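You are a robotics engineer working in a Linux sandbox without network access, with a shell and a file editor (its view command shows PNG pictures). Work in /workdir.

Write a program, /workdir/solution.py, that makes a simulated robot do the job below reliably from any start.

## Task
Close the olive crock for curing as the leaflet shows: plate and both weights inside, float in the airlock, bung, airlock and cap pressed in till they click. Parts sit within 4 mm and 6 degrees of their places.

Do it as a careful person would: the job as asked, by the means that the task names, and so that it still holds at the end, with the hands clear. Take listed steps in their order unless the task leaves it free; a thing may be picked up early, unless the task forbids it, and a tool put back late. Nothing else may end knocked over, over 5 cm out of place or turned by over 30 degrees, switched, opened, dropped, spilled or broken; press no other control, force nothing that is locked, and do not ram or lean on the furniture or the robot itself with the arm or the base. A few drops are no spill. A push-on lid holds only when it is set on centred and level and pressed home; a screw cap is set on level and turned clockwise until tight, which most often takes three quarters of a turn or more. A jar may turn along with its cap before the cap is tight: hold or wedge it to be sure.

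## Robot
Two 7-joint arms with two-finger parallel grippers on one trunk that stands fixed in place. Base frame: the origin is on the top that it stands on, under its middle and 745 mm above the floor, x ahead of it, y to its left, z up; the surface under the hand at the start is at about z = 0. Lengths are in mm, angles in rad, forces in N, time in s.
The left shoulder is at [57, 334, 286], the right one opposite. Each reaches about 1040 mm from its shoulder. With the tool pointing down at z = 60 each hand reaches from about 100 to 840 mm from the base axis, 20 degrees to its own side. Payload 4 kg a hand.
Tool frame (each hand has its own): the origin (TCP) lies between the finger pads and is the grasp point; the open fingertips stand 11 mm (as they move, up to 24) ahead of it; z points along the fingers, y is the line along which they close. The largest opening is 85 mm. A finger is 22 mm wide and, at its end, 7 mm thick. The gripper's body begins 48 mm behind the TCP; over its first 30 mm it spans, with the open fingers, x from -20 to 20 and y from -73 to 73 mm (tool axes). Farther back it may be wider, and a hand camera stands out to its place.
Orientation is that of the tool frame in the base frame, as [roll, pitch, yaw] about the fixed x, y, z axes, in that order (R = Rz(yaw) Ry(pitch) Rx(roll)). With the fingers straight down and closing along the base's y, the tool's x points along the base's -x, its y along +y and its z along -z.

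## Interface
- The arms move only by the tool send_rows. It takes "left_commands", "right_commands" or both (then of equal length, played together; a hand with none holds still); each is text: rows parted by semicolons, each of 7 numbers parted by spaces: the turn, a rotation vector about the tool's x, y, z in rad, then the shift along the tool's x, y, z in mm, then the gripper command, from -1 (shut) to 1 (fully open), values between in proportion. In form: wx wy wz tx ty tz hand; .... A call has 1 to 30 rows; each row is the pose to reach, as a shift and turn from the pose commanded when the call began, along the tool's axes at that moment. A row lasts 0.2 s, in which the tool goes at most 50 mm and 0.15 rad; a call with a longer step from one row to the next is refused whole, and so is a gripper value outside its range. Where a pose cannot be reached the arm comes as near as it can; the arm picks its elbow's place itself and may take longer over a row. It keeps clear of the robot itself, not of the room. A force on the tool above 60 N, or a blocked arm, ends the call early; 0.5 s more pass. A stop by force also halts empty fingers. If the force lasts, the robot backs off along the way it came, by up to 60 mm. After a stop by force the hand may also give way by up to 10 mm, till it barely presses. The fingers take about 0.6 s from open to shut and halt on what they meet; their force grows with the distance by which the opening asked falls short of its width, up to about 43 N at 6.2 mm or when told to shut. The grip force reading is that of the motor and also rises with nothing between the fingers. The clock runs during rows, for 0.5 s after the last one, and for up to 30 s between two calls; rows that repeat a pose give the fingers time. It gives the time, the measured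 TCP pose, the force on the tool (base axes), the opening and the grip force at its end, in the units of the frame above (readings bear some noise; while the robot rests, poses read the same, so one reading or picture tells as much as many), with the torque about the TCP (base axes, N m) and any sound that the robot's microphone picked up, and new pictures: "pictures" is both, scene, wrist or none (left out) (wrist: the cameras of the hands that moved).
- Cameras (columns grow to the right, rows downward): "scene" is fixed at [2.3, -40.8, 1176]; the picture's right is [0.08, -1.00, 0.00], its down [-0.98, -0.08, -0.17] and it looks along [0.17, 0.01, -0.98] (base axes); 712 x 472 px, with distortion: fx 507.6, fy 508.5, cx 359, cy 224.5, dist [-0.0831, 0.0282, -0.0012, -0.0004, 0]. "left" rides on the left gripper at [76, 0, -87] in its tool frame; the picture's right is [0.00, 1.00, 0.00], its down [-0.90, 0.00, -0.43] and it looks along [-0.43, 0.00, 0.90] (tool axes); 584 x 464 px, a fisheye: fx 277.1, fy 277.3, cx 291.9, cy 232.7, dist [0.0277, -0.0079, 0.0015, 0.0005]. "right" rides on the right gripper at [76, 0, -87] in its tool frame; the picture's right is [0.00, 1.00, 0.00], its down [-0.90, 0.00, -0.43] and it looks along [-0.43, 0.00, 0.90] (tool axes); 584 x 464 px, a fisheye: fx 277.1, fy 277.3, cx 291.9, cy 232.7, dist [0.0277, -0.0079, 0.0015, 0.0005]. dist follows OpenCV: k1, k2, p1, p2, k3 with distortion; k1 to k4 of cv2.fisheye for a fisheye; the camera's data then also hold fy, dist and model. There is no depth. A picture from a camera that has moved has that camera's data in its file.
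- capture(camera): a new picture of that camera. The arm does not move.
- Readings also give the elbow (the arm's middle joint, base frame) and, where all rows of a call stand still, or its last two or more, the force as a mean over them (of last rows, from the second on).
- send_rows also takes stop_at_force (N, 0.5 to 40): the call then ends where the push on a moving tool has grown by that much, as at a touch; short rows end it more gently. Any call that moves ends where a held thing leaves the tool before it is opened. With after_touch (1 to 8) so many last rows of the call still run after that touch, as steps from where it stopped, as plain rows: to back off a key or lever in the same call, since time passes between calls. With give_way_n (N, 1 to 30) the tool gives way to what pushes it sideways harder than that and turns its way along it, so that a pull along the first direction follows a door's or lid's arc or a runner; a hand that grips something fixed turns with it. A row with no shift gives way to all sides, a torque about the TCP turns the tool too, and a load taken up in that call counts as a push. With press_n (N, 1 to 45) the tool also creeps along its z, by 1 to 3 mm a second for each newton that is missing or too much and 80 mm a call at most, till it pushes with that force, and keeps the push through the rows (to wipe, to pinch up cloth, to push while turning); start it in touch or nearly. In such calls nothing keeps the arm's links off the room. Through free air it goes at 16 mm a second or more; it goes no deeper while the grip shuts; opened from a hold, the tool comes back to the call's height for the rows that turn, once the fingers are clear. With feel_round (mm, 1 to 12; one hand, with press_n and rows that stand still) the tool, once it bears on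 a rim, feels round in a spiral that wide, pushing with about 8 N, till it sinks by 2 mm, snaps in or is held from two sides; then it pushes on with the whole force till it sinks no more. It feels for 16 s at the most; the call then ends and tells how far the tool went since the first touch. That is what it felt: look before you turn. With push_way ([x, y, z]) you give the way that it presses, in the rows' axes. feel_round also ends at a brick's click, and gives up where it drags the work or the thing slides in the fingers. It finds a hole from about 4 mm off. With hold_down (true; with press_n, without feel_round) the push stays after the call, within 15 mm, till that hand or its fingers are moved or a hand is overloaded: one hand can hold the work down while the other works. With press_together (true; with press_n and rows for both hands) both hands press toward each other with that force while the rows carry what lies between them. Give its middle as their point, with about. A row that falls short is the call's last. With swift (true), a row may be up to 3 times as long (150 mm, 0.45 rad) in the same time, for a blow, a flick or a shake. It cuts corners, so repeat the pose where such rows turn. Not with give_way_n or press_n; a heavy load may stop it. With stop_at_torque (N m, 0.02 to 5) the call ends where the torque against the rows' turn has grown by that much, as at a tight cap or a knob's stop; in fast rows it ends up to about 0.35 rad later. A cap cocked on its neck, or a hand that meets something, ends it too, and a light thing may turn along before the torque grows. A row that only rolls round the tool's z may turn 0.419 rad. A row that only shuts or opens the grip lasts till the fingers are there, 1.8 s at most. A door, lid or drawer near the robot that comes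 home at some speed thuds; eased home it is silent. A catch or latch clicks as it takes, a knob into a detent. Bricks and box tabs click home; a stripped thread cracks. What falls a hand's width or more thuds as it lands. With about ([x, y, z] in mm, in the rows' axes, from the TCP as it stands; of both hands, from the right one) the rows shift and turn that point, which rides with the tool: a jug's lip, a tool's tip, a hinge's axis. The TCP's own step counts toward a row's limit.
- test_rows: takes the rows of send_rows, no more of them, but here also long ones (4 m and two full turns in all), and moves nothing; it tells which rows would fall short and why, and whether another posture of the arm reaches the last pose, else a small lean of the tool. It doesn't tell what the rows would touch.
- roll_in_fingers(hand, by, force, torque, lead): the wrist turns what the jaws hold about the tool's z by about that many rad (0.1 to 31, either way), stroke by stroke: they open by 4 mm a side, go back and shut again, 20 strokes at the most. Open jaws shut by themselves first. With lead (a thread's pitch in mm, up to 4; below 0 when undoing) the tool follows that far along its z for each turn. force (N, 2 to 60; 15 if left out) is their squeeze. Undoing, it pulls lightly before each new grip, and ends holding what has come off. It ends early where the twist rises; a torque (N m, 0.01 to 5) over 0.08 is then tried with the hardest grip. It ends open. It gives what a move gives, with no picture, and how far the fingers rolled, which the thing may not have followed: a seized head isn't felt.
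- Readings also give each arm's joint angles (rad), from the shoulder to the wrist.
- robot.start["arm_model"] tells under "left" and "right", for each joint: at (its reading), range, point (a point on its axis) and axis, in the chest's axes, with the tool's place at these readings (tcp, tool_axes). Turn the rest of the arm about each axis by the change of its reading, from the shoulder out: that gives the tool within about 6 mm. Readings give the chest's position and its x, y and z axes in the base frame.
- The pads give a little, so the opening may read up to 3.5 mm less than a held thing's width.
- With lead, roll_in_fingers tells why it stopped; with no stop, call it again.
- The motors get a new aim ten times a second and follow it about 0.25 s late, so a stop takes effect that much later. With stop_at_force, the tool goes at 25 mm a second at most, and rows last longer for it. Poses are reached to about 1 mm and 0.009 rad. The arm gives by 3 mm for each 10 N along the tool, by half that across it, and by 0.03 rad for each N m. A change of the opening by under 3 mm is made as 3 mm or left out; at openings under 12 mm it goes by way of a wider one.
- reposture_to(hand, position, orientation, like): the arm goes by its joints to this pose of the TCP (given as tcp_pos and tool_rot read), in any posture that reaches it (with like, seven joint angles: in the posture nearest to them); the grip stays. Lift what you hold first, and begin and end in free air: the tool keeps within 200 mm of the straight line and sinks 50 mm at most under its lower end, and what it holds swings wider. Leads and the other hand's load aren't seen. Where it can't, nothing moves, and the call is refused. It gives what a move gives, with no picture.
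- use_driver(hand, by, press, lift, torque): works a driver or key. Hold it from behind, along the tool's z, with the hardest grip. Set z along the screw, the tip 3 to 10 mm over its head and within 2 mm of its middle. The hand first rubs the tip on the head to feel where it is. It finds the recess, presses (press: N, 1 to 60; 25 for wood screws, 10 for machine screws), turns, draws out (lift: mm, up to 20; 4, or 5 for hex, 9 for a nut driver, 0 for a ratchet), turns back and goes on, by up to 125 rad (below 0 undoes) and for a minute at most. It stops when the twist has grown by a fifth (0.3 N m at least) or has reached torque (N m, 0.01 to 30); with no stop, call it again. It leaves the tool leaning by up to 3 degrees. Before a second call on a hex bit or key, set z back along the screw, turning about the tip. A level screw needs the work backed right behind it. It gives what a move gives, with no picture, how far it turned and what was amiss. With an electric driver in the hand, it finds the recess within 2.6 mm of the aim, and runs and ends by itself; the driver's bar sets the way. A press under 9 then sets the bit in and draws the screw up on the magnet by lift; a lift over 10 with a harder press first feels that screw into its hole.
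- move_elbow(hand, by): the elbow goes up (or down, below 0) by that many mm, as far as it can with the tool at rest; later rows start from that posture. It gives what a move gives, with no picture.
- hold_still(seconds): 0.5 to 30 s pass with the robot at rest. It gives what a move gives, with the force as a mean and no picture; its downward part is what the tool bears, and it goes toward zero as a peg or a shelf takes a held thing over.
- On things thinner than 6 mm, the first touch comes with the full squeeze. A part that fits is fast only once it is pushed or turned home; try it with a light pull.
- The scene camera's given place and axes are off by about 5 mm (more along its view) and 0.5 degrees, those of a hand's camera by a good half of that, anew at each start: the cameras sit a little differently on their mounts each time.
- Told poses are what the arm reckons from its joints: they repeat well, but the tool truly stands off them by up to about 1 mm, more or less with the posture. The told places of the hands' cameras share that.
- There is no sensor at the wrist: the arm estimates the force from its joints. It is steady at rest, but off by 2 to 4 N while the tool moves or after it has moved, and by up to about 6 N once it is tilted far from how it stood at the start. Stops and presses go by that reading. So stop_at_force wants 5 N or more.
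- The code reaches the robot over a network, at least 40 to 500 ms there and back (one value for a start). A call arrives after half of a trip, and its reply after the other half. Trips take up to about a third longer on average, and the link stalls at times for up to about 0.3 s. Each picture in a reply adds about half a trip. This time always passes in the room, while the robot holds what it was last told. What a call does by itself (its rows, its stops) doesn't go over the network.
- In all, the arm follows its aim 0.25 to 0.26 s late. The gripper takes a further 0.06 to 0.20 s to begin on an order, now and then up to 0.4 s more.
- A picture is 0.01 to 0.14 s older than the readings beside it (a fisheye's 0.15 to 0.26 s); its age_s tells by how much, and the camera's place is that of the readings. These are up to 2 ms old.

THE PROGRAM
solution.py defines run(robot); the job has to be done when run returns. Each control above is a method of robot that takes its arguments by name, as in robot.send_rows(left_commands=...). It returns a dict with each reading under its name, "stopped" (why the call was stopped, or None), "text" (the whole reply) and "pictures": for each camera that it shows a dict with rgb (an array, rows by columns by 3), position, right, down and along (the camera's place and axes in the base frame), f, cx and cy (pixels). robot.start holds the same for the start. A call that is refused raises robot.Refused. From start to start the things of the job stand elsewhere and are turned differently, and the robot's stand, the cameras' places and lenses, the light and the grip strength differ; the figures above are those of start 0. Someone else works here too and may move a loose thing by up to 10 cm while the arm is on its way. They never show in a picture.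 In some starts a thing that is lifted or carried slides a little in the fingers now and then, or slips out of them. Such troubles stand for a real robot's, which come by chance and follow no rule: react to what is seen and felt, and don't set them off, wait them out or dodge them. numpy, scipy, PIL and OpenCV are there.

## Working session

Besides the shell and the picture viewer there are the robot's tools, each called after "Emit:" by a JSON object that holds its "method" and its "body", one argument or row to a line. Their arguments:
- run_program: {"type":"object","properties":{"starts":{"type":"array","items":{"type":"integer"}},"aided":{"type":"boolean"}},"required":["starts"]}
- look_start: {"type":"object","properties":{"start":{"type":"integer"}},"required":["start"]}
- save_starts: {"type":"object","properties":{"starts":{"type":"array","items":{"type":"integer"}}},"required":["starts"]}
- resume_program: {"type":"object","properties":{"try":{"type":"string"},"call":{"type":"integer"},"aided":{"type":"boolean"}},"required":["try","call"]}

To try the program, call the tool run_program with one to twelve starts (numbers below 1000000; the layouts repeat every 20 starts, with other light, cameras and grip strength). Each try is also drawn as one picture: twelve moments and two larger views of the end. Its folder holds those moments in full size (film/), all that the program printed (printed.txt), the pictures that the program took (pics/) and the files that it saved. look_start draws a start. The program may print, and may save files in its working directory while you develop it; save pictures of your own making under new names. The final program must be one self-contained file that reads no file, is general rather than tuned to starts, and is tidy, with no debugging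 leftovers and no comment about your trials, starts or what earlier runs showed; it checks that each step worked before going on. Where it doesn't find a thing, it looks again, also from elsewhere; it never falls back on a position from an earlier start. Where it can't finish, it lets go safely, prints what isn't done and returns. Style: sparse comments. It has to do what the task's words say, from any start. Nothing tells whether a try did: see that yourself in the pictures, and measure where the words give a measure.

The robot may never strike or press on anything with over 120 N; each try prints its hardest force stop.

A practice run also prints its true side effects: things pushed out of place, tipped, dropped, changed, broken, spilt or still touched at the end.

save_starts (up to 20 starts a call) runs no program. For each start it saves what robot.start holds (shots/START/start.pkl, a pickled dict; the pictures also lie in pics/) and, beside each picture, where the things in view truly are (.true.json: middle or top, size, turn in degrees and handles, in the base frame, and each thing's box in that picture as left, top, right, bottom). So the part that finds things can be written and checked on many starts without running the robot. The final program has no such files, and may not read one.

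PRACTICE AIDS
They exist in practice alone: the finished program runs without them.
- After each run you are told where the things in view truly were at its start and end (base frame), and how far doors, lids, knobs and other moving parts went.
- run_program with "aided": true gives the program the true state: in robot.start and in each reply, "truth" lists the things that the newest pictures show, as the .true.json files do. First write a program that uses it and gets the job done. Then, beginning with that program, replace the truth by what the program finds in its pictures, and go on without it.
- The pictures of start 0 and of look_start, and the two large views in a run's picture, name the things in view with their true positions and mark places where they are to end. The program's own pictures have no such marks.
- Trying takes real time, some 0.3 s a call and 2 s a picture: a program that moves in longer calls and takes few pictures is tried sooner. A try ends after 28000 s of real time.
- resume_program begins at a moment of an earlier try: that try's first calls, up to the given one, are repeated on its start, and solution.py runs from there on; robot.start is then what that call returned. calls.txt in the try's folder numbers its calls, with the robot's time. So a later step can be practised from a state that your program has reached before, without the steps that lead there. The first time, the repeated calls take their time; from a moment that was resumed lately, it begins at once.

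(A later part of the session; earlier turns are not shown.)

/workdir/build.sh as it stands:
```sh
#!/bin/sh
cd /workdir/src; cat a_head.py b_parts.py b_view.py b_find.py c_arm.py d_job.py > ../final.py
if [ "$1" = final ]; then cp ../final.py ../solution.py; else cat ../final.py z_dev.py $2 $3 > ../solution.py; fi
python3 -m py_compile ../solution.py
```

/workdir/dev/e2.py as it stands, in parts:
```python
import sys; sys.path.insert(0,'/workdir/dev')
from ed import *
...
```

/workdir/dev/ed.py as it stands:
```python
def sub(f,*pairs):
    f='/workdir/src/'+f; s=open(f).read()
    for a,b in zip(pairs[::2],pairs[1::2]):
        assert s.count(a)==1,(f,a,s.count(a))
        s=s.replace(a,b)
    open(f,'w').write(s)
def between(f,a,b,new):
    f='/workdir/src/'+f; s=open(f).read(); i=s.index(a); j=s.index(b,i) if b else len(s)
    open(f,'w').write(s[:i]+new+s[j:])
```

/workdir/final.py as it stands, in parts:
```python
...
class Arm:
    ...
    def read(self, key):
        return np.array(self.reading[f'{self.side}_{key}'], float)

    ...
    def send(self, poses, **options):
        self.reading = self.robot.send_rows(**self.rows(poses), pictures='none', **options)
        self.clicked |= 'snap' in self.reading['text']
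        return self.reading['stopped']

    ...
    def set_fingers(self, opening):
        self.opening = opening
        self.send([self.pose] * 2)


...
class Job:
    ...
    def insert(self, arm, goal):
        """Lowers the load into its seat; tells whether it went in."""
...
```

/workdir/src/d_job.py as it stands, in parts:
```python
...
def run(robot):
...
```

Emit:
{"method": "run_program", "body": {
  "starts": [100,101,102,103,104,105,106,107,108,109],
  "aided": false
}}

```text
start 100: the program ran to its end; ended at 663 s after 360 calls; force stops 0; side effects: none; picture: runs/030_start100/film.png
truly, at the start (base frame, mm): olive crock middle [397.0, 109.0, 58.0], turned 21.0 degrees; pressing plate middle [321.0, 521.0, 24.0], turned -57.0 degrees; half-moon weight middle [255.0, 353.0, 22.0], turned 36.0 degrees; half-moon weight middle [394.0, 380.0, 22.0], turned 93.0 degrees; crock lid middle [344.0, -156.0, 22.0], turned -90.0 degrees; airlock float middle [340.0, -306.0, 25.0], turned -90.0 degrees; rubber bung middle [104.0, -129.0, 14.0], turned -127.0 degrees; airlock body middle [437.0, -311.0, 38.0], turned -90.0 degrees; airlock cap middle [453.0, -224.0, 13.0], turned -90.0 degrees; olive crock leaflet middle [605.0, 127.0, 133.0], turned -90.0 degrees; airlock tray middle [353.0, -211.0, 11.0], turned -90.0 degrees; weights tray middle [344.0, 450.0, 6.0], turned -87.0 degrees
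truly, at the end (base frame, mm): olive crock middle [397.0, 109.0, 58.0], turned 21.0 degrees; pressing plate middle [397.0, 110.0, 81.0], turned -124.0 degrees; half-moon weight middle [426.0, 90.0, 83.0], turned -124.0 degrees; half-moon weight middle [368.0, 130.0, 83.0], turned 56.0 degrees; crock lid middle [398.0, 107.0, 125.0], turned -67.0 degrees; airlock float middle [397.0, 106.0, 180.0], turned -46.0 degrees; rubber bung middle [398.0, 107.0, 144.0], turned -148.0 degrees; airlock body middle [398.0, 107.0, 174.0], turned -39.0 degrees; airlock cap middle [398.0, 107.0, 204.0], turned -54.0 degrees; balcony door left sash middle [289.0, 741.0, 362.0], slid to 0.0 (shut 0.0, open 600.0); weights tray middle [344.0, 450.0, 6.0], turned -87.0 degrees; airlock tray middle [353.0, -211.0, 11.0], turned -90.0 degrees
truly, parts that move: balcony door left sash slides from 0 (shut) to 600 (open) mm: 0 at the start, 0 to 0 on the way, 0 at the end
Trying again: the bung is not where it was

start 101: the program ran to its end; ended at 556 s after 332 calls; force stops 0; side effects: none; picture: runs/030_start101/film.png
truly, at the start (base frame, mm): olive crock middle [375.0, 149.0, 58.0], turned 5.0 degrees; pressing plate middle [303.0, 569.0, 24.0], turned -60.0 degrees; half-moon weight middle [262.0, 425.0, 22.0], turned -90.0 degrees; half-moon weight middle [370.0, 426.0, 22.0], turned 90.0 degrees; crock lid middle [345.0, -153.0, 22.0], turned -90.0 degrees; airlock float middle [343.0, -303.0, 25.0], turned -90.0 degrees; rubber bung middle [115.0, -251.0, 14.0], turned 36.0 degrees; airlock body middle [440.0, -308.0, 38.0], turned -90.0 degrees; airlock cap middle [455.0, -220.0, 13.0], turned -90.0 degrees; airlock tray middle [355.0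, -208.0, 11.0], turned -90.0 degrees; olive crock leaflet middle [605.0, 127.0, 133.0], turned -90.0 degrees
truly, at the end (base frame, mm): olive crock middle [375.0, 149.0, 58.0], turned 5.0 degrees; pressing plate middle [374.0, 148.0, 81.0], turned -120.0 degrees; half-moon weight middle [405.0, 132.0, 83.0], turned -119.0 degrees; half-moon weight middle [345.0, 165.0, 83.0], turned 61.0 degrees; crock lid middle [374.0, 148.0, 125.0], turned -57.0 degrees; airlock float middle [372.0, 147.0, 180.0], turned -33.0 degrees; rubber bung middle [374.0, 148.0, 144.0], turned 68.0 degrees; airlock body middle [374.0, 148.0, 174.0], turned -26.0 degrees; airlock cap middle [374.0, 148.0, 204.0], turned -47.0 degrees; balcony door left sash middle [289.0, 741.0, 362.0], slid to 0.0 (shut 0.0, open 600.0); weights tray middle [323.0, 498.0, 6.0], turned -90.0 degrees; airlock tray middle [355.0, -208.0, 11.0], turned -90.0 degrees
truly, parts that move: balcony door left sash slides from 0 (shut) to 600 (open) mm: 0 at the start, 0 to 0 on the way, 0 at the end

start 102: the program ran to its end; ended at 633 s after 351 calls; force stops 0; side effects: none; picture: runs/030_start102/film.png
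truly, at the start (base frame, mm): olive crock middle [384.0, -27.0, 58.0], turned -96.0 degrees; pressing plate middle [328.0, 342.0, 24.0], turned -63.0 degrees; half-moon weight middle [283.0, 174.0, 22.0], turned -129.0 degrees; half-moon weight middle [386.0, 194.0, 22.0], turned 87.0 degrees; crock lid middle [345.0, -353.0, 22.0], turned -90.0 degrees; airlock float middle [343.0, -503.0, 25.0], turned -90.0 degrees; rubber bung middle [199.0, -483.0, 14.0], turned -32.0 degrees; airlock body middle [440.0, -508.0, 38.0], turned -90.0 degrees; airlock cap middle [455.0, -420.0, 13.0], turned -90.0 degrees; olive crock leaflet middle [605.0, -73.0, 133.0], turned -90.0 degrees; airlock tray middle [355.0, -408.0, 11.0], turned -90.0 degrees; weights tray middle [344.0, 269.0, 6.0], turned -93.0 degrees
truly, at the end (base frame, mm): olive crock middle [384.0, -27.0, 58.0], turned -96.0 degrees; pressing plate middle [385.0, -28.0, 81.0], turned -138.0 degrees; half-moon weight middle [407.0, -52.0, 83.0], turned -138.0 degrees; half-moon weight middle [362.0, -2.0, 83.0], turned 43.0 degrees; crock lid middle [383.0, -27.0, 125.0], turned -47.0 degrees; airlock float middle [383.0, -26.0, 180.0], turned -17.0 degrees; rubber bung middle [383.0, -27.0, 144.0], turned 45.0 degrees; airlock body middle [383.0, -27.0, 174.0], turned -17.0 degrees; airlock cap middle [383.0, -27.0, 204.0], turned -47.0 degrees; balcony door left sash middle [289.0, 541.0, 362.0], slid to 0.0 (shut 0.0, open 600.0); weights tray middle [344.0, 269.0, 6.0], turned -93.0 degrees; airlock tray middle [355.0, -408.0, 11.0], turned -90.0 degrees
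truly, parts that move: balcony door left sash slides from 0 (shut) to 600 (open) mm: 0 at the start, 0 to 0 on the way, 0 at the end
Trying again: the cap is not where it was

start 103: the program ran to its end; ended at 584 s after 332 calls; force stops 0; side effects: none; picture: runs/030_start103/film.png
truly, at the start (base frame, mm): olive crock middle [409.0, 94.0, 58.0], turned -92.0 degrees; pressing plate middle [323.0, 530.0, 24.0], turned -57.0 degrees; half-moon weight middle [288.0, 384.0, 22.0], turned -87.0 degrees; half-moon weight middle [396.0, 390.0, 22.0], turned 93.0 degrees; crock lid middle [345.0, -153.0, 22.0], turned -90.0 degrees; airlock float middle [343.0, -303.0, 25.0], turned -90.0 degrees; rubber bung middle [95.0, -83.0, 14.0], turned -72.0 degrees; airlock body middle [440.0, -308.0, 38.0], turned -90.0 degrees; airlock cap middle [455.0, -220.0, 13.0], turned -90.0 degrees; olive crock leaflet middle [610.0, 114.0, 133.0], turned -89.0 degrees; airlock tray middle [355.0, -208.0, 11.0], turned -90.0 degrees
truly, at the end (base frame, mm): olive crock middle [409.0, 94.0, 58.0], turned -92.0 degrees; pressing plate middle [409.0, 94.0, 81.0], turned -124.0 degrees; half-moon weight middle [438.0, 75.0, 83.0], turned -125.0 degrees; half-moon weight middle [380.0, 114.0, 83.0], turned 55.0 degrees; crock lid middle [408.0, 93.0, 125.0], turned -69.0 degrees; airlock float middle [409.0, 93.0, 180.0], turned -49.0 degrees; rubber bung middle [408.0, 93.0, 144.0], turned -96.0 degrees; airlock body middle [408.0, 93.0, 174.0], turned -40.0 degrees; airlock cap middle [408.0, 93.0, 204.0], turned -55.0 degrees; balcony door left sash middle [289.0, 741.0, 362.0], slid to 0.0 (shut 0.0, open 600.0); weights tray middle [346.0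, 459.0, 6.0], turned -87.0 degrees; airlock tray middle [355.0, -208.0, 11.0], turned -90.0 degrees
truly, parts that move: balcony door left sash slides from 0 (shut) to 600 (open) mm: 0 at the start, 0 to 0 on the way, 0 at the end

start 104: the program ran to its end; ended at 512 s after 356 calls; force stops 0; side effects: none; picture: runs/030_start104/film.png
truly, at the start (base frame, mm): olive crock middle [387.0, -52.0, 58.0], turned -86.0 degrees; pressing plate middle [323.0, 414.0, 24.0], turned -60.0 degrees; half-moon weight middle [282.0, 270.0, 22.0], turned -90.0 degrees; half-moon weight middle [390.0, 271.0, 22.0], turned 90.0 degrees; crock lid middle [345.0, -303.0, 22.0], turned -90.0 degrees; airlock float middle [343.0, -453.0, 25.0], turned -90.0 degrees; rubber bung middle [146.0, -301.0, 14.0], turned -164.0 degrees; airlock body middle [440.0, -458.0, 38.0], turned -90.0 degrees; airlock cap middle [455.0, -370.0, 13.0], turned -90.0 degrees; olive crock leaflet middle [612.0, -10.0, 133.0], turned -90.0 degrees; airlock tray middle [355.0, -358.0, 11.0], turned -90.0 degrees
truly, at the end (base frame, mm): olive crock middle [387.0, -52.0, 58.0], turned -86.0 degrees; pressing plate middle [388.0, -51.0, 81.0], turned -139.0 degrees; half-moon weight middle [411.0, -76.0, 83.0], turned -140.0 degrees; half-moon weight middle [367.0, -24.0, 83.0], turned 40.0 degrees; crock lid middle [387.0, -53.0, 125.0], turned -50.0 degrees; airlock float middle [385.0, -54.0, 180.0], turned -9.0 degrees; rubber bung middle [387.0, -53.0, 144.0], turned -139.0 degrees; airlock body middle [387.0, -53.0, 174.0], turned -35.0 degrees; airlock cap middle [387.0, -53.0, 204.0], turned -35.0 degrees; balcony door left sash middle [289.0, 591.0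, 362.0], slid to 0.0 (shut 0.0, open 600.0); weights tray middle [344.0, 342.0, 6.0], turned -90.0 degrees; airlock tray middle [355.0, -358.0, 11.0], turned -90.0 degrees
truly, parts that move: balcony door left sash slides from 0 (shut) to 600 (open) mm: 0 at the start, 0 to 0 on the way, 0 at the end
Trying again: the fingers missed the bung

start 105: the program ran to its end; ended at 640 s after 356 calls; force stops 0; side effects: none; picture: runs/030_start105/film.png
truly, at the start (base frame, mm): olive crock middle [394.0, 73.0, 58.0], turned -91.0 degrees; pressing plate middle [327.0, 521.0, 24.0], turned -59.0 degrees; half-moon weight middle [266.0, 357.0, 22.0], turned 135.0 degrees; half-moon weight middle [395.0, 377.0, 22.0], turned 91.0 degrees; crock lid middle [345.0, -153.0, 22.0], turned -90.0 degrees; airlock float middle [343.0, -303.0, 25.0], turned -90.0 degrees; rubber bung middle [97.0, -149.0, 14.0], turned 110.0 degrees; airlock body middle [440.0, -308.0, 38.0], turned -90.0 degrees; airlock cap middle [455.0, -220.0, 13.0], turned -90.0 degrees; olive crock leaflet middle [605.0, 127.0, 133.0], turned -90.0 degrees; airlock tray middle [355.0, -208.0, 11.0], turned -90.0 degrees; weights tray middle [348.0, 449.0, 6.0], turned -89.0 degrees
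truly, at the end (base frame, mm): olive crock middle [394.0, 73.0, 58.0], turned -91.0 degrees; pressing plate middle [395.0, 72.0, 81.0], turned -127.0 degrees; half-moon weight middle [367.0, 94.0, 83.0], turned 53.0 degrees; half-moon weight middle [422.0, 52.0, 83.0], turned -128.0 degrees; crock lid middle [392.0, 72.0, 125.0], turned -70.0 degrees; airlock float middle [392.0, 71.0, 180.0], turned -47.0 degrees; rubber bung middle [392.0, 72.0, 144.0], turned 85.0 degrees; airlock body middle [392.0, 72.0, 174.0], turned -31.0 degrees; airlock cap middle [392.0, 72.0, 204.0], turned -54.0 degrees; weights tray middle [348.0, 449.0, 6.0], turned -90.0 degrees; balcony door left sash middle [289.0, 741.0, 362.0], slid to 0.0 (shut 0.0, open 600.0); airlock tray middle [355.0, -208.0, 11.0], turned -90.0 degrees
truly, parts that move: balcony door left sash slides from 0 (shut) to 600 (open) mm: 0 at the start, 0 to 0 on the way, 0 at the end
Trying again: the left arm was stopped: stopped in row 4 (left hand): the held thing left the tool; the commanded pose is now the measured one

start 106: the program ran to its end; ended at 509 s after 349 calls; force stops 0; side effects: none; picture: runs/030_start106/film.png
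truly, at the start (base frame, mm): olive crock middle [406.0, -73.0, 58.0], turned -100.0 degrees; pressing plate middle [316.0, 400.0, 24.0], turned -57.0 degrees; half-moon weight middle [283.0, 254.0, 22.0], turned -87.0 degrees; half-moon weight middle [391.0, 260.0, 22.0], turned 93.0 degrees; crock lid middle [345.0, -303.0, 22.0], turned -90.0 degrees; airlock float middle [343.0, -453.0, 25.0], turned -90.0 degrees; rubber bung middle [122.0, -193.0, 14.0], turned -119.0 degrees; airlock body middle [440.0, -458.0, 38.0], turned -90.0 degrees; airlock cap middle [455.0, -370.0, 13.0], turned -90.0 degrees; olive crock leaflet middle [605.0, -23.0, 133.0], turned -90.0 degrees; airlock tray middle [355.0, -358.0, 11.0], turned -90.0 degrees
truly, at the end (base frame, mm): olive crock middle [406.0, -73.0, 58.0], turned -100.0 degrees; pressing plate middle [406.0, -72.0, 81.0], turned -139.0 degrees; half-moon weight middle [429.0, -97.0, 83.0], turned -139.0 degrees; half-moon weight middle [383.0, -46.0, 83.0], turned 41.0 degrees; crock lid middle [405.0, -75.0, 125.0], turned -51.0 degrees; airlock float middle [407.0, -75.0, 180.0], turned -14.0 degrees; rubber bung middle [405.0, -75.0, 144.0], turned -140.0 degrees; airlock body middle [405.0, -75.0, 174.0], turned -39.0 degrees; airlock cap middle [405.0, -75.0, 204.0], turned -38.0 degrees; balcony door left sash middle [289.0, 591.0, 362.0], slid to 0.0 (shut 0.0, open 600.0); weights tray middle [340.0, 329.0, 6.0], turned -87.0 degrees; airlock tray middle [355.0, -358.0, 11.0], turned -90.0 degrees
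truly, parts that move: balcony door left sash slides from 0 (shut) to 600 (open) mm: 0 at the start, 0 to 0 on the way, 0 at the end; brown carton back bottom flap turns from 90 (shut) to 0 (open) degrees: 0 at the start, 0 to 0 on the way, 0 at the end; brown carton right bottom flap turns from 90 (shut) to 0 (open) degrees: -0 at the start, -0 to -0 on the way, -0 at the end; brown carton left bottom flap turns from 90 (shut) to 0 (open) degrees: 0 at the start, 0 to 0 on the way, 0 at the end; brown carton front bottom flap turns from 90 (shut) to 0 (open) degrees: 0 at the start, 0 to 0 on the way, 0 at the end
Trying again: the plate is not where it was

start 107: the program ran to its end; ended at 571 s after 348 calls; force stops 0; side effects: none; picture: runs/030_start107/film.png
truly, at the start (base frame, mm): olive crock middle [406.0, -73.0, 58.0], turned 1.0 degrees; pressing plate middle [322.0, 353.0, 24.0], turned -64.0 degrees; half-moon weight middle [270.0, 213.0, 22.0], turned -94.0 degrees; half-moon weight middle [378.0, 205.0, 22.0], turned 86.0 degrees; crock lid middle [345.0, -353.0, 22.0], turned -90.0 degrees; airlock float middle [343.0, -503.0, 25.0], turned -90.0 degrees; rubber bung middle [233.0, -416.0, 19.0], turned 88.0 degrees; airlock body middle [440.0, -508.0, 38.0], turned -90.0 degrees; airlock cap middle [455.0, -420.0, 13.0], turned -90.0 degrees; olive crock leaflet middle [610.0, -41.0, 133.0], turned -90.0 degrees; airlock tray middle [355.0, -408.0, 11.0], turned -90.0 degrees
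truly, at the end (base frame, mm): olive crock middle [406.0, -73.0, 58.0], turned 1.0 degrees; pressing plate middle [406.0, -73.0, 81.0], turned -139.0 degrees; half-moon weight middle [429.0, -100.0, 83.0], turned -139.0 degrees; half-moon weight middle [384.0, -47.0, 83.0], turned 41.0 degrees; crock lid middle [406.0, -73.0, 125.0], turned -53.0 degrees; airlock float middle [406.0, -72.0, 180.0], turned -23.0 degrees; rubber bung middle [406.0, -73.0, 144.0], turned 141.0 degrees; airlock body middle [406.0, -73.0, 174.0], turned -24.0 degrees; airlock cap middle [406.0, -73.0, 204.0], turned -40.0 degrees; balcony door left sash middle [289.0, 541.0, 362.0], slid to 0.0 (shut 0.0, open 600.0); weights tray middle [337.0, 280.0, 6.0], turned -94.0 degrees; airlock tray middle [355.0, -408.0, 11.0], turned -90.0 degrees
truly, parts that move: balcony door left sash slides from 0 (shut) to 600 (open) mm: 0 at the start, 0 to 0 on the way, 0 at the end
Trying again: the cap is not where it was

start 108: the program ran to its end; ended at 504 s after 343 calls; force stops 0; side effects: none; picture: runs/030_start108/film.png
truly, at the start (base frame, mm): olive crock middle [396.0, 108.0, 58.0], turned -14.0 degrees; pressing plate middle [301.0, 551.0, 24.0], turned -56.0 degrees; half-moon weight middle [250.0, 362.0, 22.0], turned 155.0 degrees; half-moon weight middle [377.0, 412.0, 22.0], turned 94.0 degrees; crock lid middle [345.0, -153.0, 22.0], turned -90.0 degrees; airlock float middle [343.0, -303.0, 25.0], turned -90.0 degrees; rubber bung middle [133.0, -194.0, 14.0], turned -136.0 degrees; airlock body middle [440.0, -308.0, 38.0], turned -90.0 degrees; airlock cap middle [455.0, -220.0, 13.0], turned -90.0 degrees; olive crock leaflet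 middle [612.0, 134.0, 133.0], turned -90.0 degrees; airlock tray middle [355.0, -208.0, 11.0], turned -90.0 degrees
truly, at the end (base frame, mm): olive crock middle [396.0, 108.0, 58.0], turned -14.0 degrees; pressing plate middle [395.0, 108.0, 81.0], turned -124.0 degrees; half-moon weight middle [423.0, 90.0, 83.0], turned -123.0 degrees; half-moon weight middle [366.0, 127.0, 83.0], turned 57.0 degrees; crock lid middle [395.0, 106.0, 125.0], turned -67.0 degrees; airlock float middle [396.0, 105.0, 180.0], turned -46.0 degrees; rubber bung middle [395.0, 106.0, 144.0], turned -143.0 degrees; airlock body middle [395.0, 106.0, 174.0], turned -38.0 degrees; airlock cap middle [395.0, 106.0, 204.0], turned -54.0 degrees; balcony door left sash middle [289.0, 741.0, 362.0], slid to 0.0 (shut 0.0, open 600.0); weights tray middle [326.0, 481.0, 6.0], turned -86.0 degrees; airlock tray middle [355.0, -208.0, 11.0], turned -90.0 degrees
truly, parts that move: balcony door left sash slides from 0 (shut) to 600 (open) mm: 0 at the start, 0 to 0 on the way, 0 at the end

start 109: the program ran to its end; ended at 506 s after 344 calls; force stops 0; side effects: none; picture: runs/030_start109/film.png
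truly, at the start (base frame, mm): olive crock middle [397.0, 193.0, 58.0], turned 2.0 degrees; pressing plate middle [316.0, 556.0, 24.0], turned -65.0 degrees; half-moon weight middle [236.0, 390.0, 22.0], turned 153.0 degrees; half-moon weight middle [370.0, 407.0, 22.0], turned 85.0 degrees; crock lid middle [345.0, -153.0, 22.0], turned -90.0 degrees; airlock float middle [343.0, -303.0, 25.0], turned -90.0 degrees; rubber bung middle [94.0, -117.0, 14.0], turned 39.0 degrees; airlock body middle [440.0, -308.0, 38.0], turned -90.0 degrees; airlock cap middle [455.0, -220.0, 13.0], turned -90.0 degrees; olive crock leaflet middle [612.0, 214.0, 133.0], turned -90.0 degrees; airlock tray middle [355.0, -208.0, 11.0], turned -90.0 degrees; weights tray middle [330.0, 483.0, 6.0], turned -95.0 degrees
truly, at the end (base frame, mm): olive crock middle [397.0, 193.0, 58.0], turned 2.0 degrees; pressing plate middle [398.0, 192.0, 81.0], turned -112.0 degrees; half-moon weight middle [430.0, 178.0, 83.0], turned -112.0 degrees; half-moon weight middle [365.0, 204.0, 83.0], turned 68.0 degrees; crock lid middle [397.0, 191.0, 125.0], turned -63.0 degrees; airlock float middle [397.0, 191.0, 180.0], turned -41.0 degrees; rubber bung middle [397.0, 191.0, 144.0], turned 51.0 degrees; airlock body middle [397.0, 191.0, 174.0], turned -33.0 degrees; airlock cap middle [397.0, 191.0, 204.0], turned -63.0 degrees; balcony door left sash middle [289.0, 741.0, 362.0], slid to 0.0 (shut 0.0, open 600.0); weights tray middle [330.0, 483.0, 6.0], turned -95.0 degrees; airlock tray middle [355.0, -208.0, 11.0], turned -90.0 degrees
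truly, parts that move: balcony door left sash slides from 0 (shut) to 600 (open) mm: 0 at the start, 0 to 0 on the way, 0 at the end
```

```bash
cd /workdir; cat > dev/meas.py <<'E'
import numpy as np
T={100:((397,109),(397,110,-124),(426,90),(368,130),(398,107),(397,106)),
101:((375,149),(374,148,-120),(405,132),(345,165),(374,148),(372,147)),
102:((384,-27),(385,-28,-138),(407,-52),(362,-2),(383,-27),(383,-26)),
103:((409,94),(409,94,-124),(438,75),(380,114),(408,93),(409,93)),
104:((387,-52),(388,-51,-139),(411,-76),(367,-24),(387,-53),(385,-54)),
105:((394,73),(395,72,-127),(422,52),(367,94),(392,72),(392,71)),
106:((406,-73),(406,-72,-139),(429,-97),(383,-46),(405,-75),(407,-75)),
107:((406,-73),(406,-73,-139),(429,-100),(384,-47),(406,-73),(406,-72)),
108:((396,108),(395,108,-124),(423,90),(366,127),(395,106),(396,105)),
109:((397,193),(398,192,-112),(430,178),(365,204),(397,191),(397,191))}
for s,(c,p,w1,w2,l,f) in T.items():
    c,l,f=map(np.array,(c,l,f)); a=np.radians(p[2]); n=np.array([-np.sin(a),np.cos(a)]); p=np.array(p[:2]); N=np.linalg.norm
    print(s,'plate %.1f weights %.1f %.1f lid/bung/airlock/cap %.1f float-crock %.1f float-airlock %.1f'%(N(p-c),N(w1-p-34.4*n),N(w2-p+34.4*n),N(l-c),N(f-c),N(f-l)))
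E
python3 dev/meas.py; ls runs/030_start104 runs/030_start104/pics | head -20; grep -c "" runs/030_*/printed.txt; cmp solution.py final.py && echo same
```

```text
100 plate 1.0 weights 0.9 0.9 lid/bung/airlock/cap 2.2 float-crock 3.0 float-airlock 1.4
101 plate 1.4 weights 1.7 0.8 lid/bung/airlock/cap 1.4 float-crock 3.6 float-airlock 2.2
102 plate 1.4 weights 1.9 0.4 lid/bung/airlock/cap 1.0 float-crock 1.4 float-airlock 1.0
103 plate 0.0 weights 0.5 0.9 lid/bung/airlock/cap 1.4 float-crock 1.0 float-airlock 1.0
104 plate 1.4 weights 1.1 1.9 lid/bung/airlock/cap 1.0 float-crock 2.8 float-airlock 2.2
105 plate 1.4 weights 0.8 1.4 lid/bung/airlock/cap 2.2 float-crock 2.8 float-airlock 1.0
106 plate 1.0 weights 1.1 0.4 lid/bung/airlock/cap 2.2 float-crock 2.2 float-airlock 2.0
107 plate 0.0 weights 1.1 0.6 lid/bung/airlock/cap 0.0 float-crock 1.0 float-airlock 1.0
108 plate 1.0 weights 1.3 0.5 lid/bung/airlock/cap 2.2 float-crock 3.0 float-airlock 1.4
109 plate 1.4 weights 1.1 1.4 lid/bung/airlock/cap 2.0 float-crock 2.0 float-airlock 0.0
runs/030_start104:
calls.txt
film
film.png
pics
printed.txt
solution.py

runs/030_start104/pics:
000_left.json
000_left.png
000_right.json
000_right.png
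000_scene.json
000_scene.png
004_right.json
004_right.png
008_left.json
008_left.png
015_left.json
runs/030_start100/printed.txt:1
runs/030_start101/printed.txt:0
runs/030_start102/printed.txt:1
runs/030_start103/printed.txt:0
runs/030_start104/printed.txt:1
runs/030_start105/printed.txt:1
runs/030_start106/printed.txt:1
runs/030_start107/printed.txt:1
runs/030_start108/printed.txt:0
runs/030_start109/printed.txt:0
same
```

View /workdir/runs/030_start104/film.png

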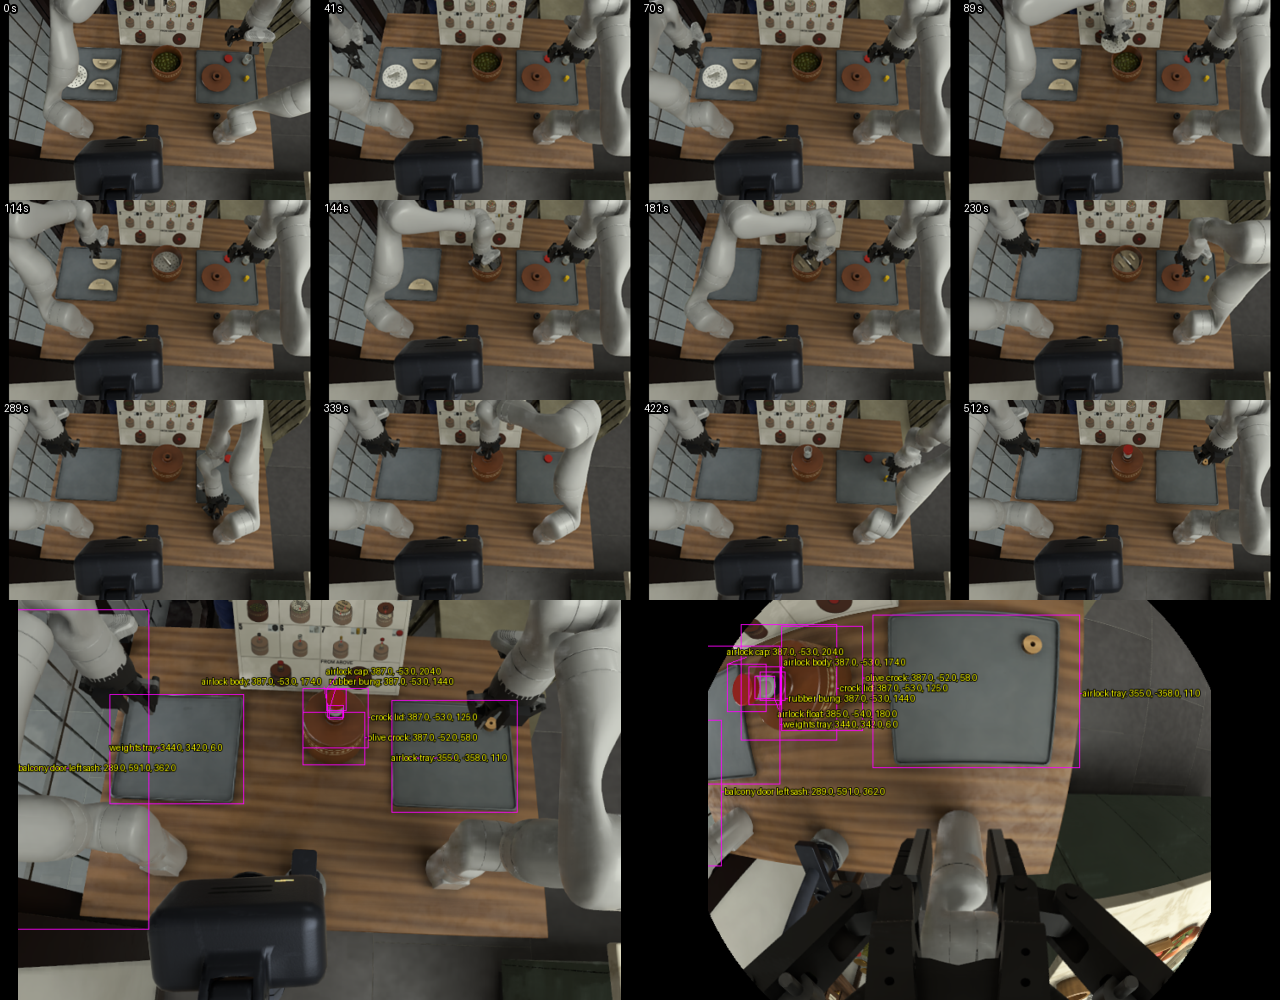

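View /workdir/runs/030_start105/film.png

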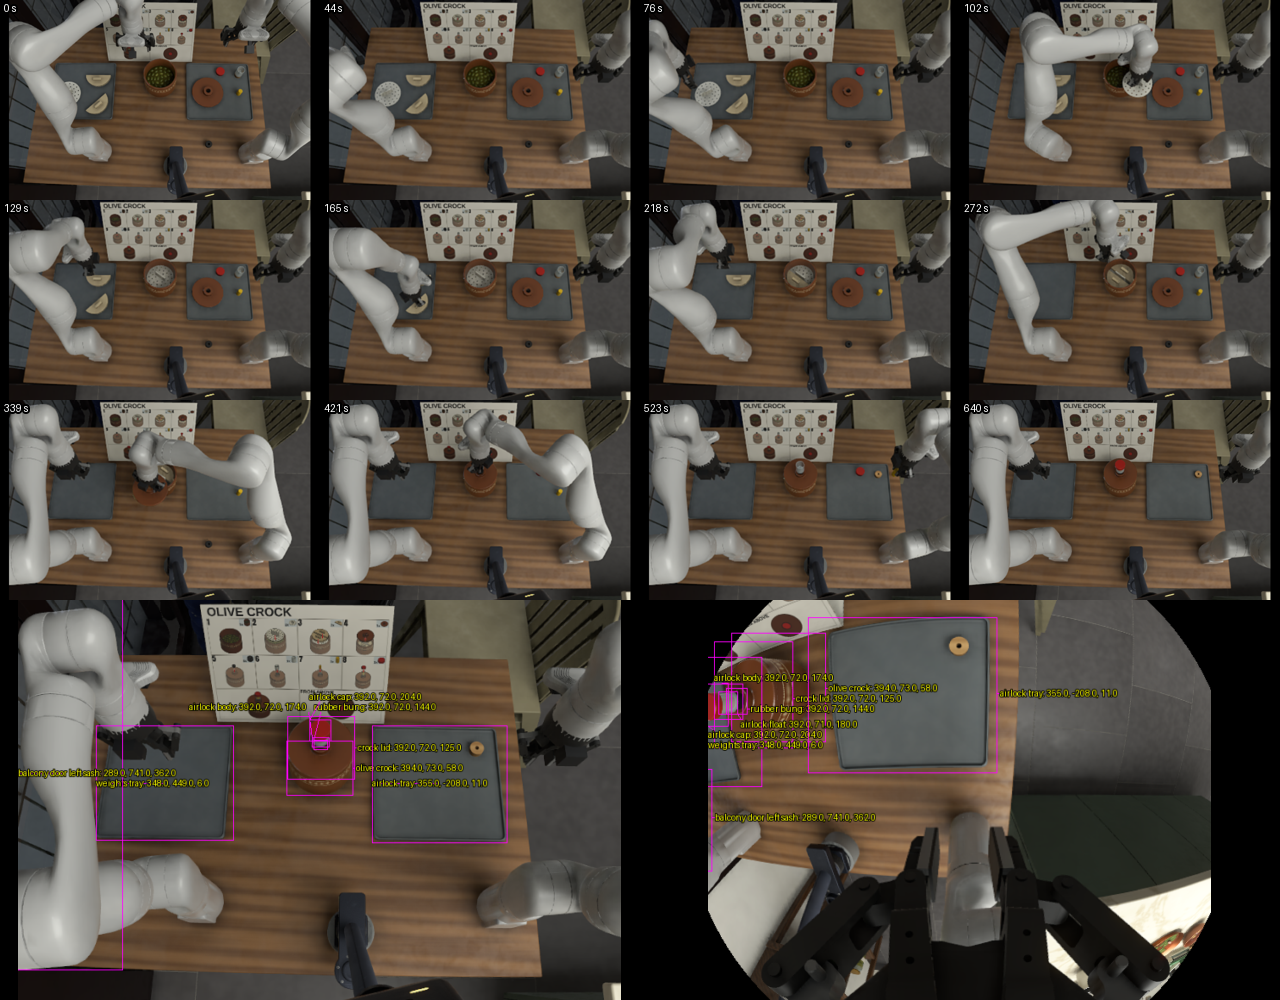

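```bash
cd /workdir; for r in runs/02[0-7]_*; do awk '/PLAN bung/{f=1} f&&/held \[/{print $6; f=0}' $r/out.txt; done | sort -n | tr '\n' ' '; echo; grep -c "missed the bung" runs/02[0-7]_*/out.txt | grep -v ":0"; cat > dev/t3.py <<'E'
import cv2,glob,numpy as np,os
def strip(run,lo,hi,side):
    t={int(l.split()[0]):float(l.split()[1]) for l in open(run+'/calls.txt') if l.split()[0].isdigit()}
    ims=[]
    for f in sorted(glob.glob(f'{run}/pics/*_{side}.png')):
        k=int(os.path.basename(f)[:3])
        if k in t and lo<t[k]<hi:
            im=cv2.imread(f)[60:420,130:450]; im=cv2.resize(im,(200,225)); cv2.putText(im,f'{run[-3:]} #{k} {t[k]:.0f}s',(3,14),0,.45,(0,255,255),1); ims.append(im)
    ims=ims[:8]
    return np.hstack(ims+[ims[0]*0]*(8-len(ims)))
cv2.imwrite('view/a.png',np.vstack([strip('runs/030_start104',262,325,'right'),strip('runs/030_start105',127,200,'left')]))
E
python3 dev/t3.py
```

```text
27.6 27.6 27.8 28.0 28.0 28.0 28.0 28.0 28.1 28.1 28.1 28.1 28.1 28.2 28.3 28.3 28.4 28.4 28.5 28.5 28.5 28.5 28.5 28.5 28.6 28.9 28.9 28.9 28.9 
```

View /workdir/view/a.png

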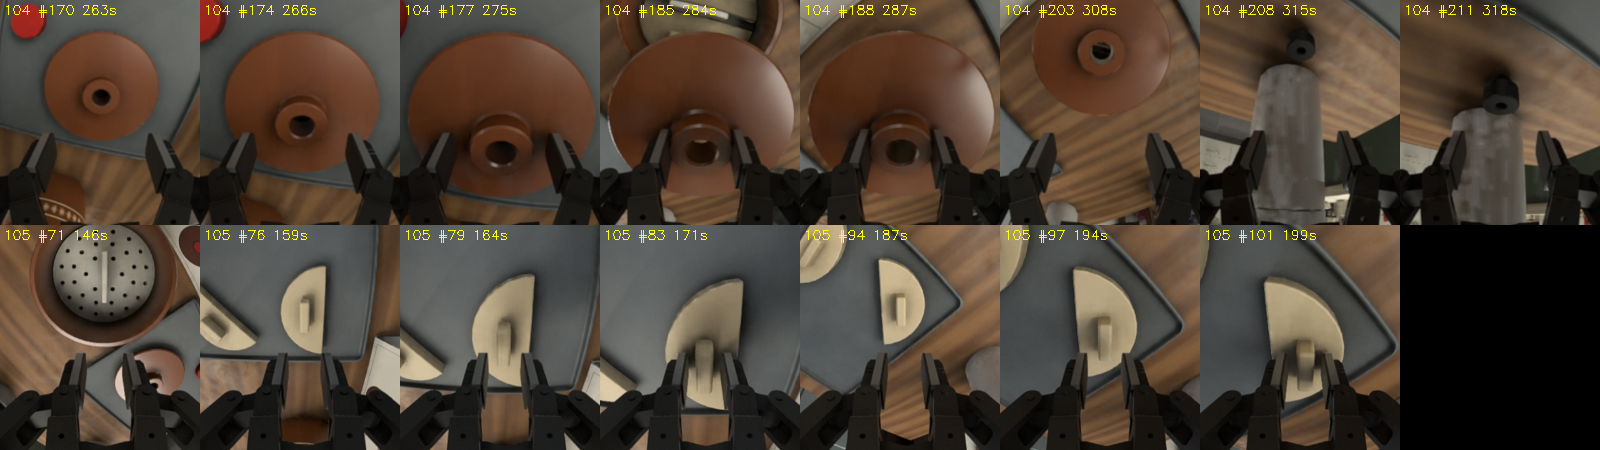

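```bash
cd /workdir; cat > dev/t3.py <<'E'
import cv2,glob,numpy as np,os
ims=[]
for f in sorted(glob.glob('runs/030_start104/pics/*_right.png')):
    k=int(os.path.basename(f)[:3])
    if 207<k<270:
        im=cv2.imread(f)[100:400,150:430]; im=(255*(im/255)**.7).astype(np.uint8); cv2.putText(im,f'#{k}',(3,14),0,.5,(0,255,255),1); ims.append(im)
cv2.imwrite('view/a.png',np.hstack(ims[:6]))
E
python3 dev/t3.py
```

```text
(no output)
```

View /workdir/view/a.png

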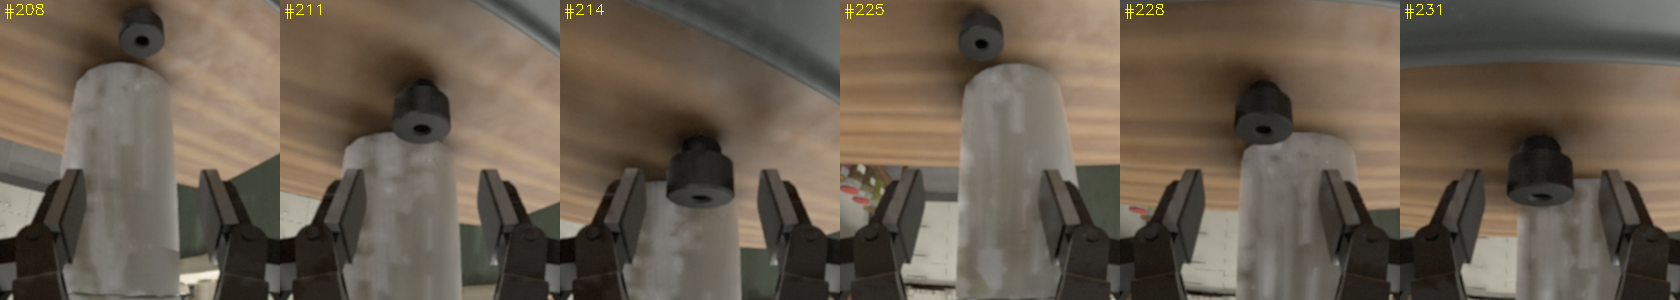

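```bash
cd /workdir; sed -n 212,226p runs/030_start104/calls.txt; cat > solution.py <<'E'
def run(robot):
    print({k: robot.start[k] for k in ('right_finger_gap', 'right_grasp_force', 'right_tcp_pos', 'right_tool_rot', 'stopped')})
E
```

```text
212 319.4 s send_rows
213 320.4 s send_rows
214 321.4 s send_rows
215 322.4 s send_rows
216 324.0 s send_rows
217 325.4 s send_rows
218 326.8 s send_rows
219 329.6 s send_rows
220 330.6 s send_rows
221 331.6 s send_rows
222 332.6 s send_rows
223 333.6 s send_rows
224 335.0 s send_rows
225 337.2 s send_rows
226 339.4 s send_rows
```

```bash
cd /workdir; n=$(ls runs/030_start104/pics/*.png | grep -v "/000_" | sort | grep -n "214_right" | cut -d: -f1); c=$(grep capture runs/030_start104/calls.txt | sed -n ${n}p | cut -d' ' -f1); sed -n "$((c-2)),$((c+12))p" runs/030_start104/calls.txt
```

```text
182 280.9 s send_rows
183 283.1 s send_rows
184 283.2 s capture
185 284.3 s send_rows
186 285.3 s send_rows
187 286.3 s send_rows
188 287.3 s send_rows
189 289.3 s send_rows
190 290.5 s send_rows
191 292.5 s send_rows
192 294.0 s reposture_to
193 295.9 s send_rows
194 296.0 s capture
195 297.1 s send_rows
196 300.3 s send_rows
```

Emit:
{"method": "resume_program", "body": {
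  "try": "030_start104",
  "call": 189
}}

```text
start 104: the program ran to its end; ended at 289 s after 0 calls; force stops 0; side effects: crock bung is still touched; picture: runs/031_start104/film.png
truly, at the start (base frame, mm): olive crock middle [387.0, -52.0, 58.0], turned -86.0 degrees; pressing plate middle [323.0, 414.0, 24.0], turned -60.0 degrees; half-moon weight middle [282.0, 270.0, 22.0], turned -90.0 degrees; half-moon weight middle [390.0, 271.0, 22.0], turned 90.0 degrees; crock lid middle [345.0, -303.0, 22.0], turned -90.0 degrees; airlock float middle [343.0, -453.0, 25.0], turned -90.0 degrees; rubber bung middle [146.0, -301.0, 14.0], turned -164.0 degrees; airlock body middle [440.0, -458.0, 38.0], turned -90.0 degrees; airlock cap middle [455.0, -370.0, 13.0], turned -90.0 degrees; olive crock leaflet middle [612.0, -10.0, 133.0], turned -90.0 degrees; airlock tray middle [355.0, -358.0, 11.0], turned -90.0 degrees
truly, at the end (base frame, mm): olive crock middle [387.0, -52.0, 58.0], turned -86.0 degrees; pressing plate middle [388.0, -51.0, 81.0], turned -139.0 degrees; half-moon weight middle [411.0, -76.0, 83.0], turned -140.0 degrees; half-moon weight middle [367.0, -24.0, 83.0], turned 40.0 degrees; crock lid middle [387.0, -53.0, 125.0], turned -50.0 degrees; airlock float middle [343.0, -453.0, 25.0], turned -90.0 degrees; rubber bung middle [146.0, -302.0, 14.0], turned -164.0 degrees; airlock body middle [440.0, -458.0, 38.0], turned -90.0 degrees; airlock cap middle [455.0, -370.0, 13.0], turned -90.0 degrees; airlock tray middle [355.0, -358.0, 11.0], turned -90.0 degrees; balcony door left sash middle [289.0, 591.0, 362.0], slid to 0.0 (shut 0.0, open 600.0); weights tray middle [344.0, 342.0, 6.0], turned -90.0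 degrees
truly, parts that move: balcony door left sash slides from 0 (shut) to 600 (open) mm: 0 at the start, 0 to 0 on the way, 0 at the end
{'right_finger_gap': 35.6, 'right_grasp_force': 0.1, 'right_tcp_pos': [154.7, -297.9, 38.9], 'right_tool_rot': [3.138, 0.557, 0.522], 'stopped': None}
```

```bash
cd /workdir; cat > dev/e3.py <<'E'
import sys; sys.path.insert(0,'/workdir/dev')
from ed import *
sub('c_arm.py','''        self.opening = opening
        self.send([self.pose] * 2)
''','''        """Waits till the fingers are there or, in closing, bear on something."""
        self.opening = opening
        for _ in range(3):
            self.send([self.pose] * 2)
            if abs(self.gap - opening) < 4 or self.gap > opening and self.read('grasp_force') > 10:
                break
''')
E
python3 dev/e3.py; ./build.sh final; cmp solution.py final.py && wc -l solution.py
```

```text
1080 solution.py
```

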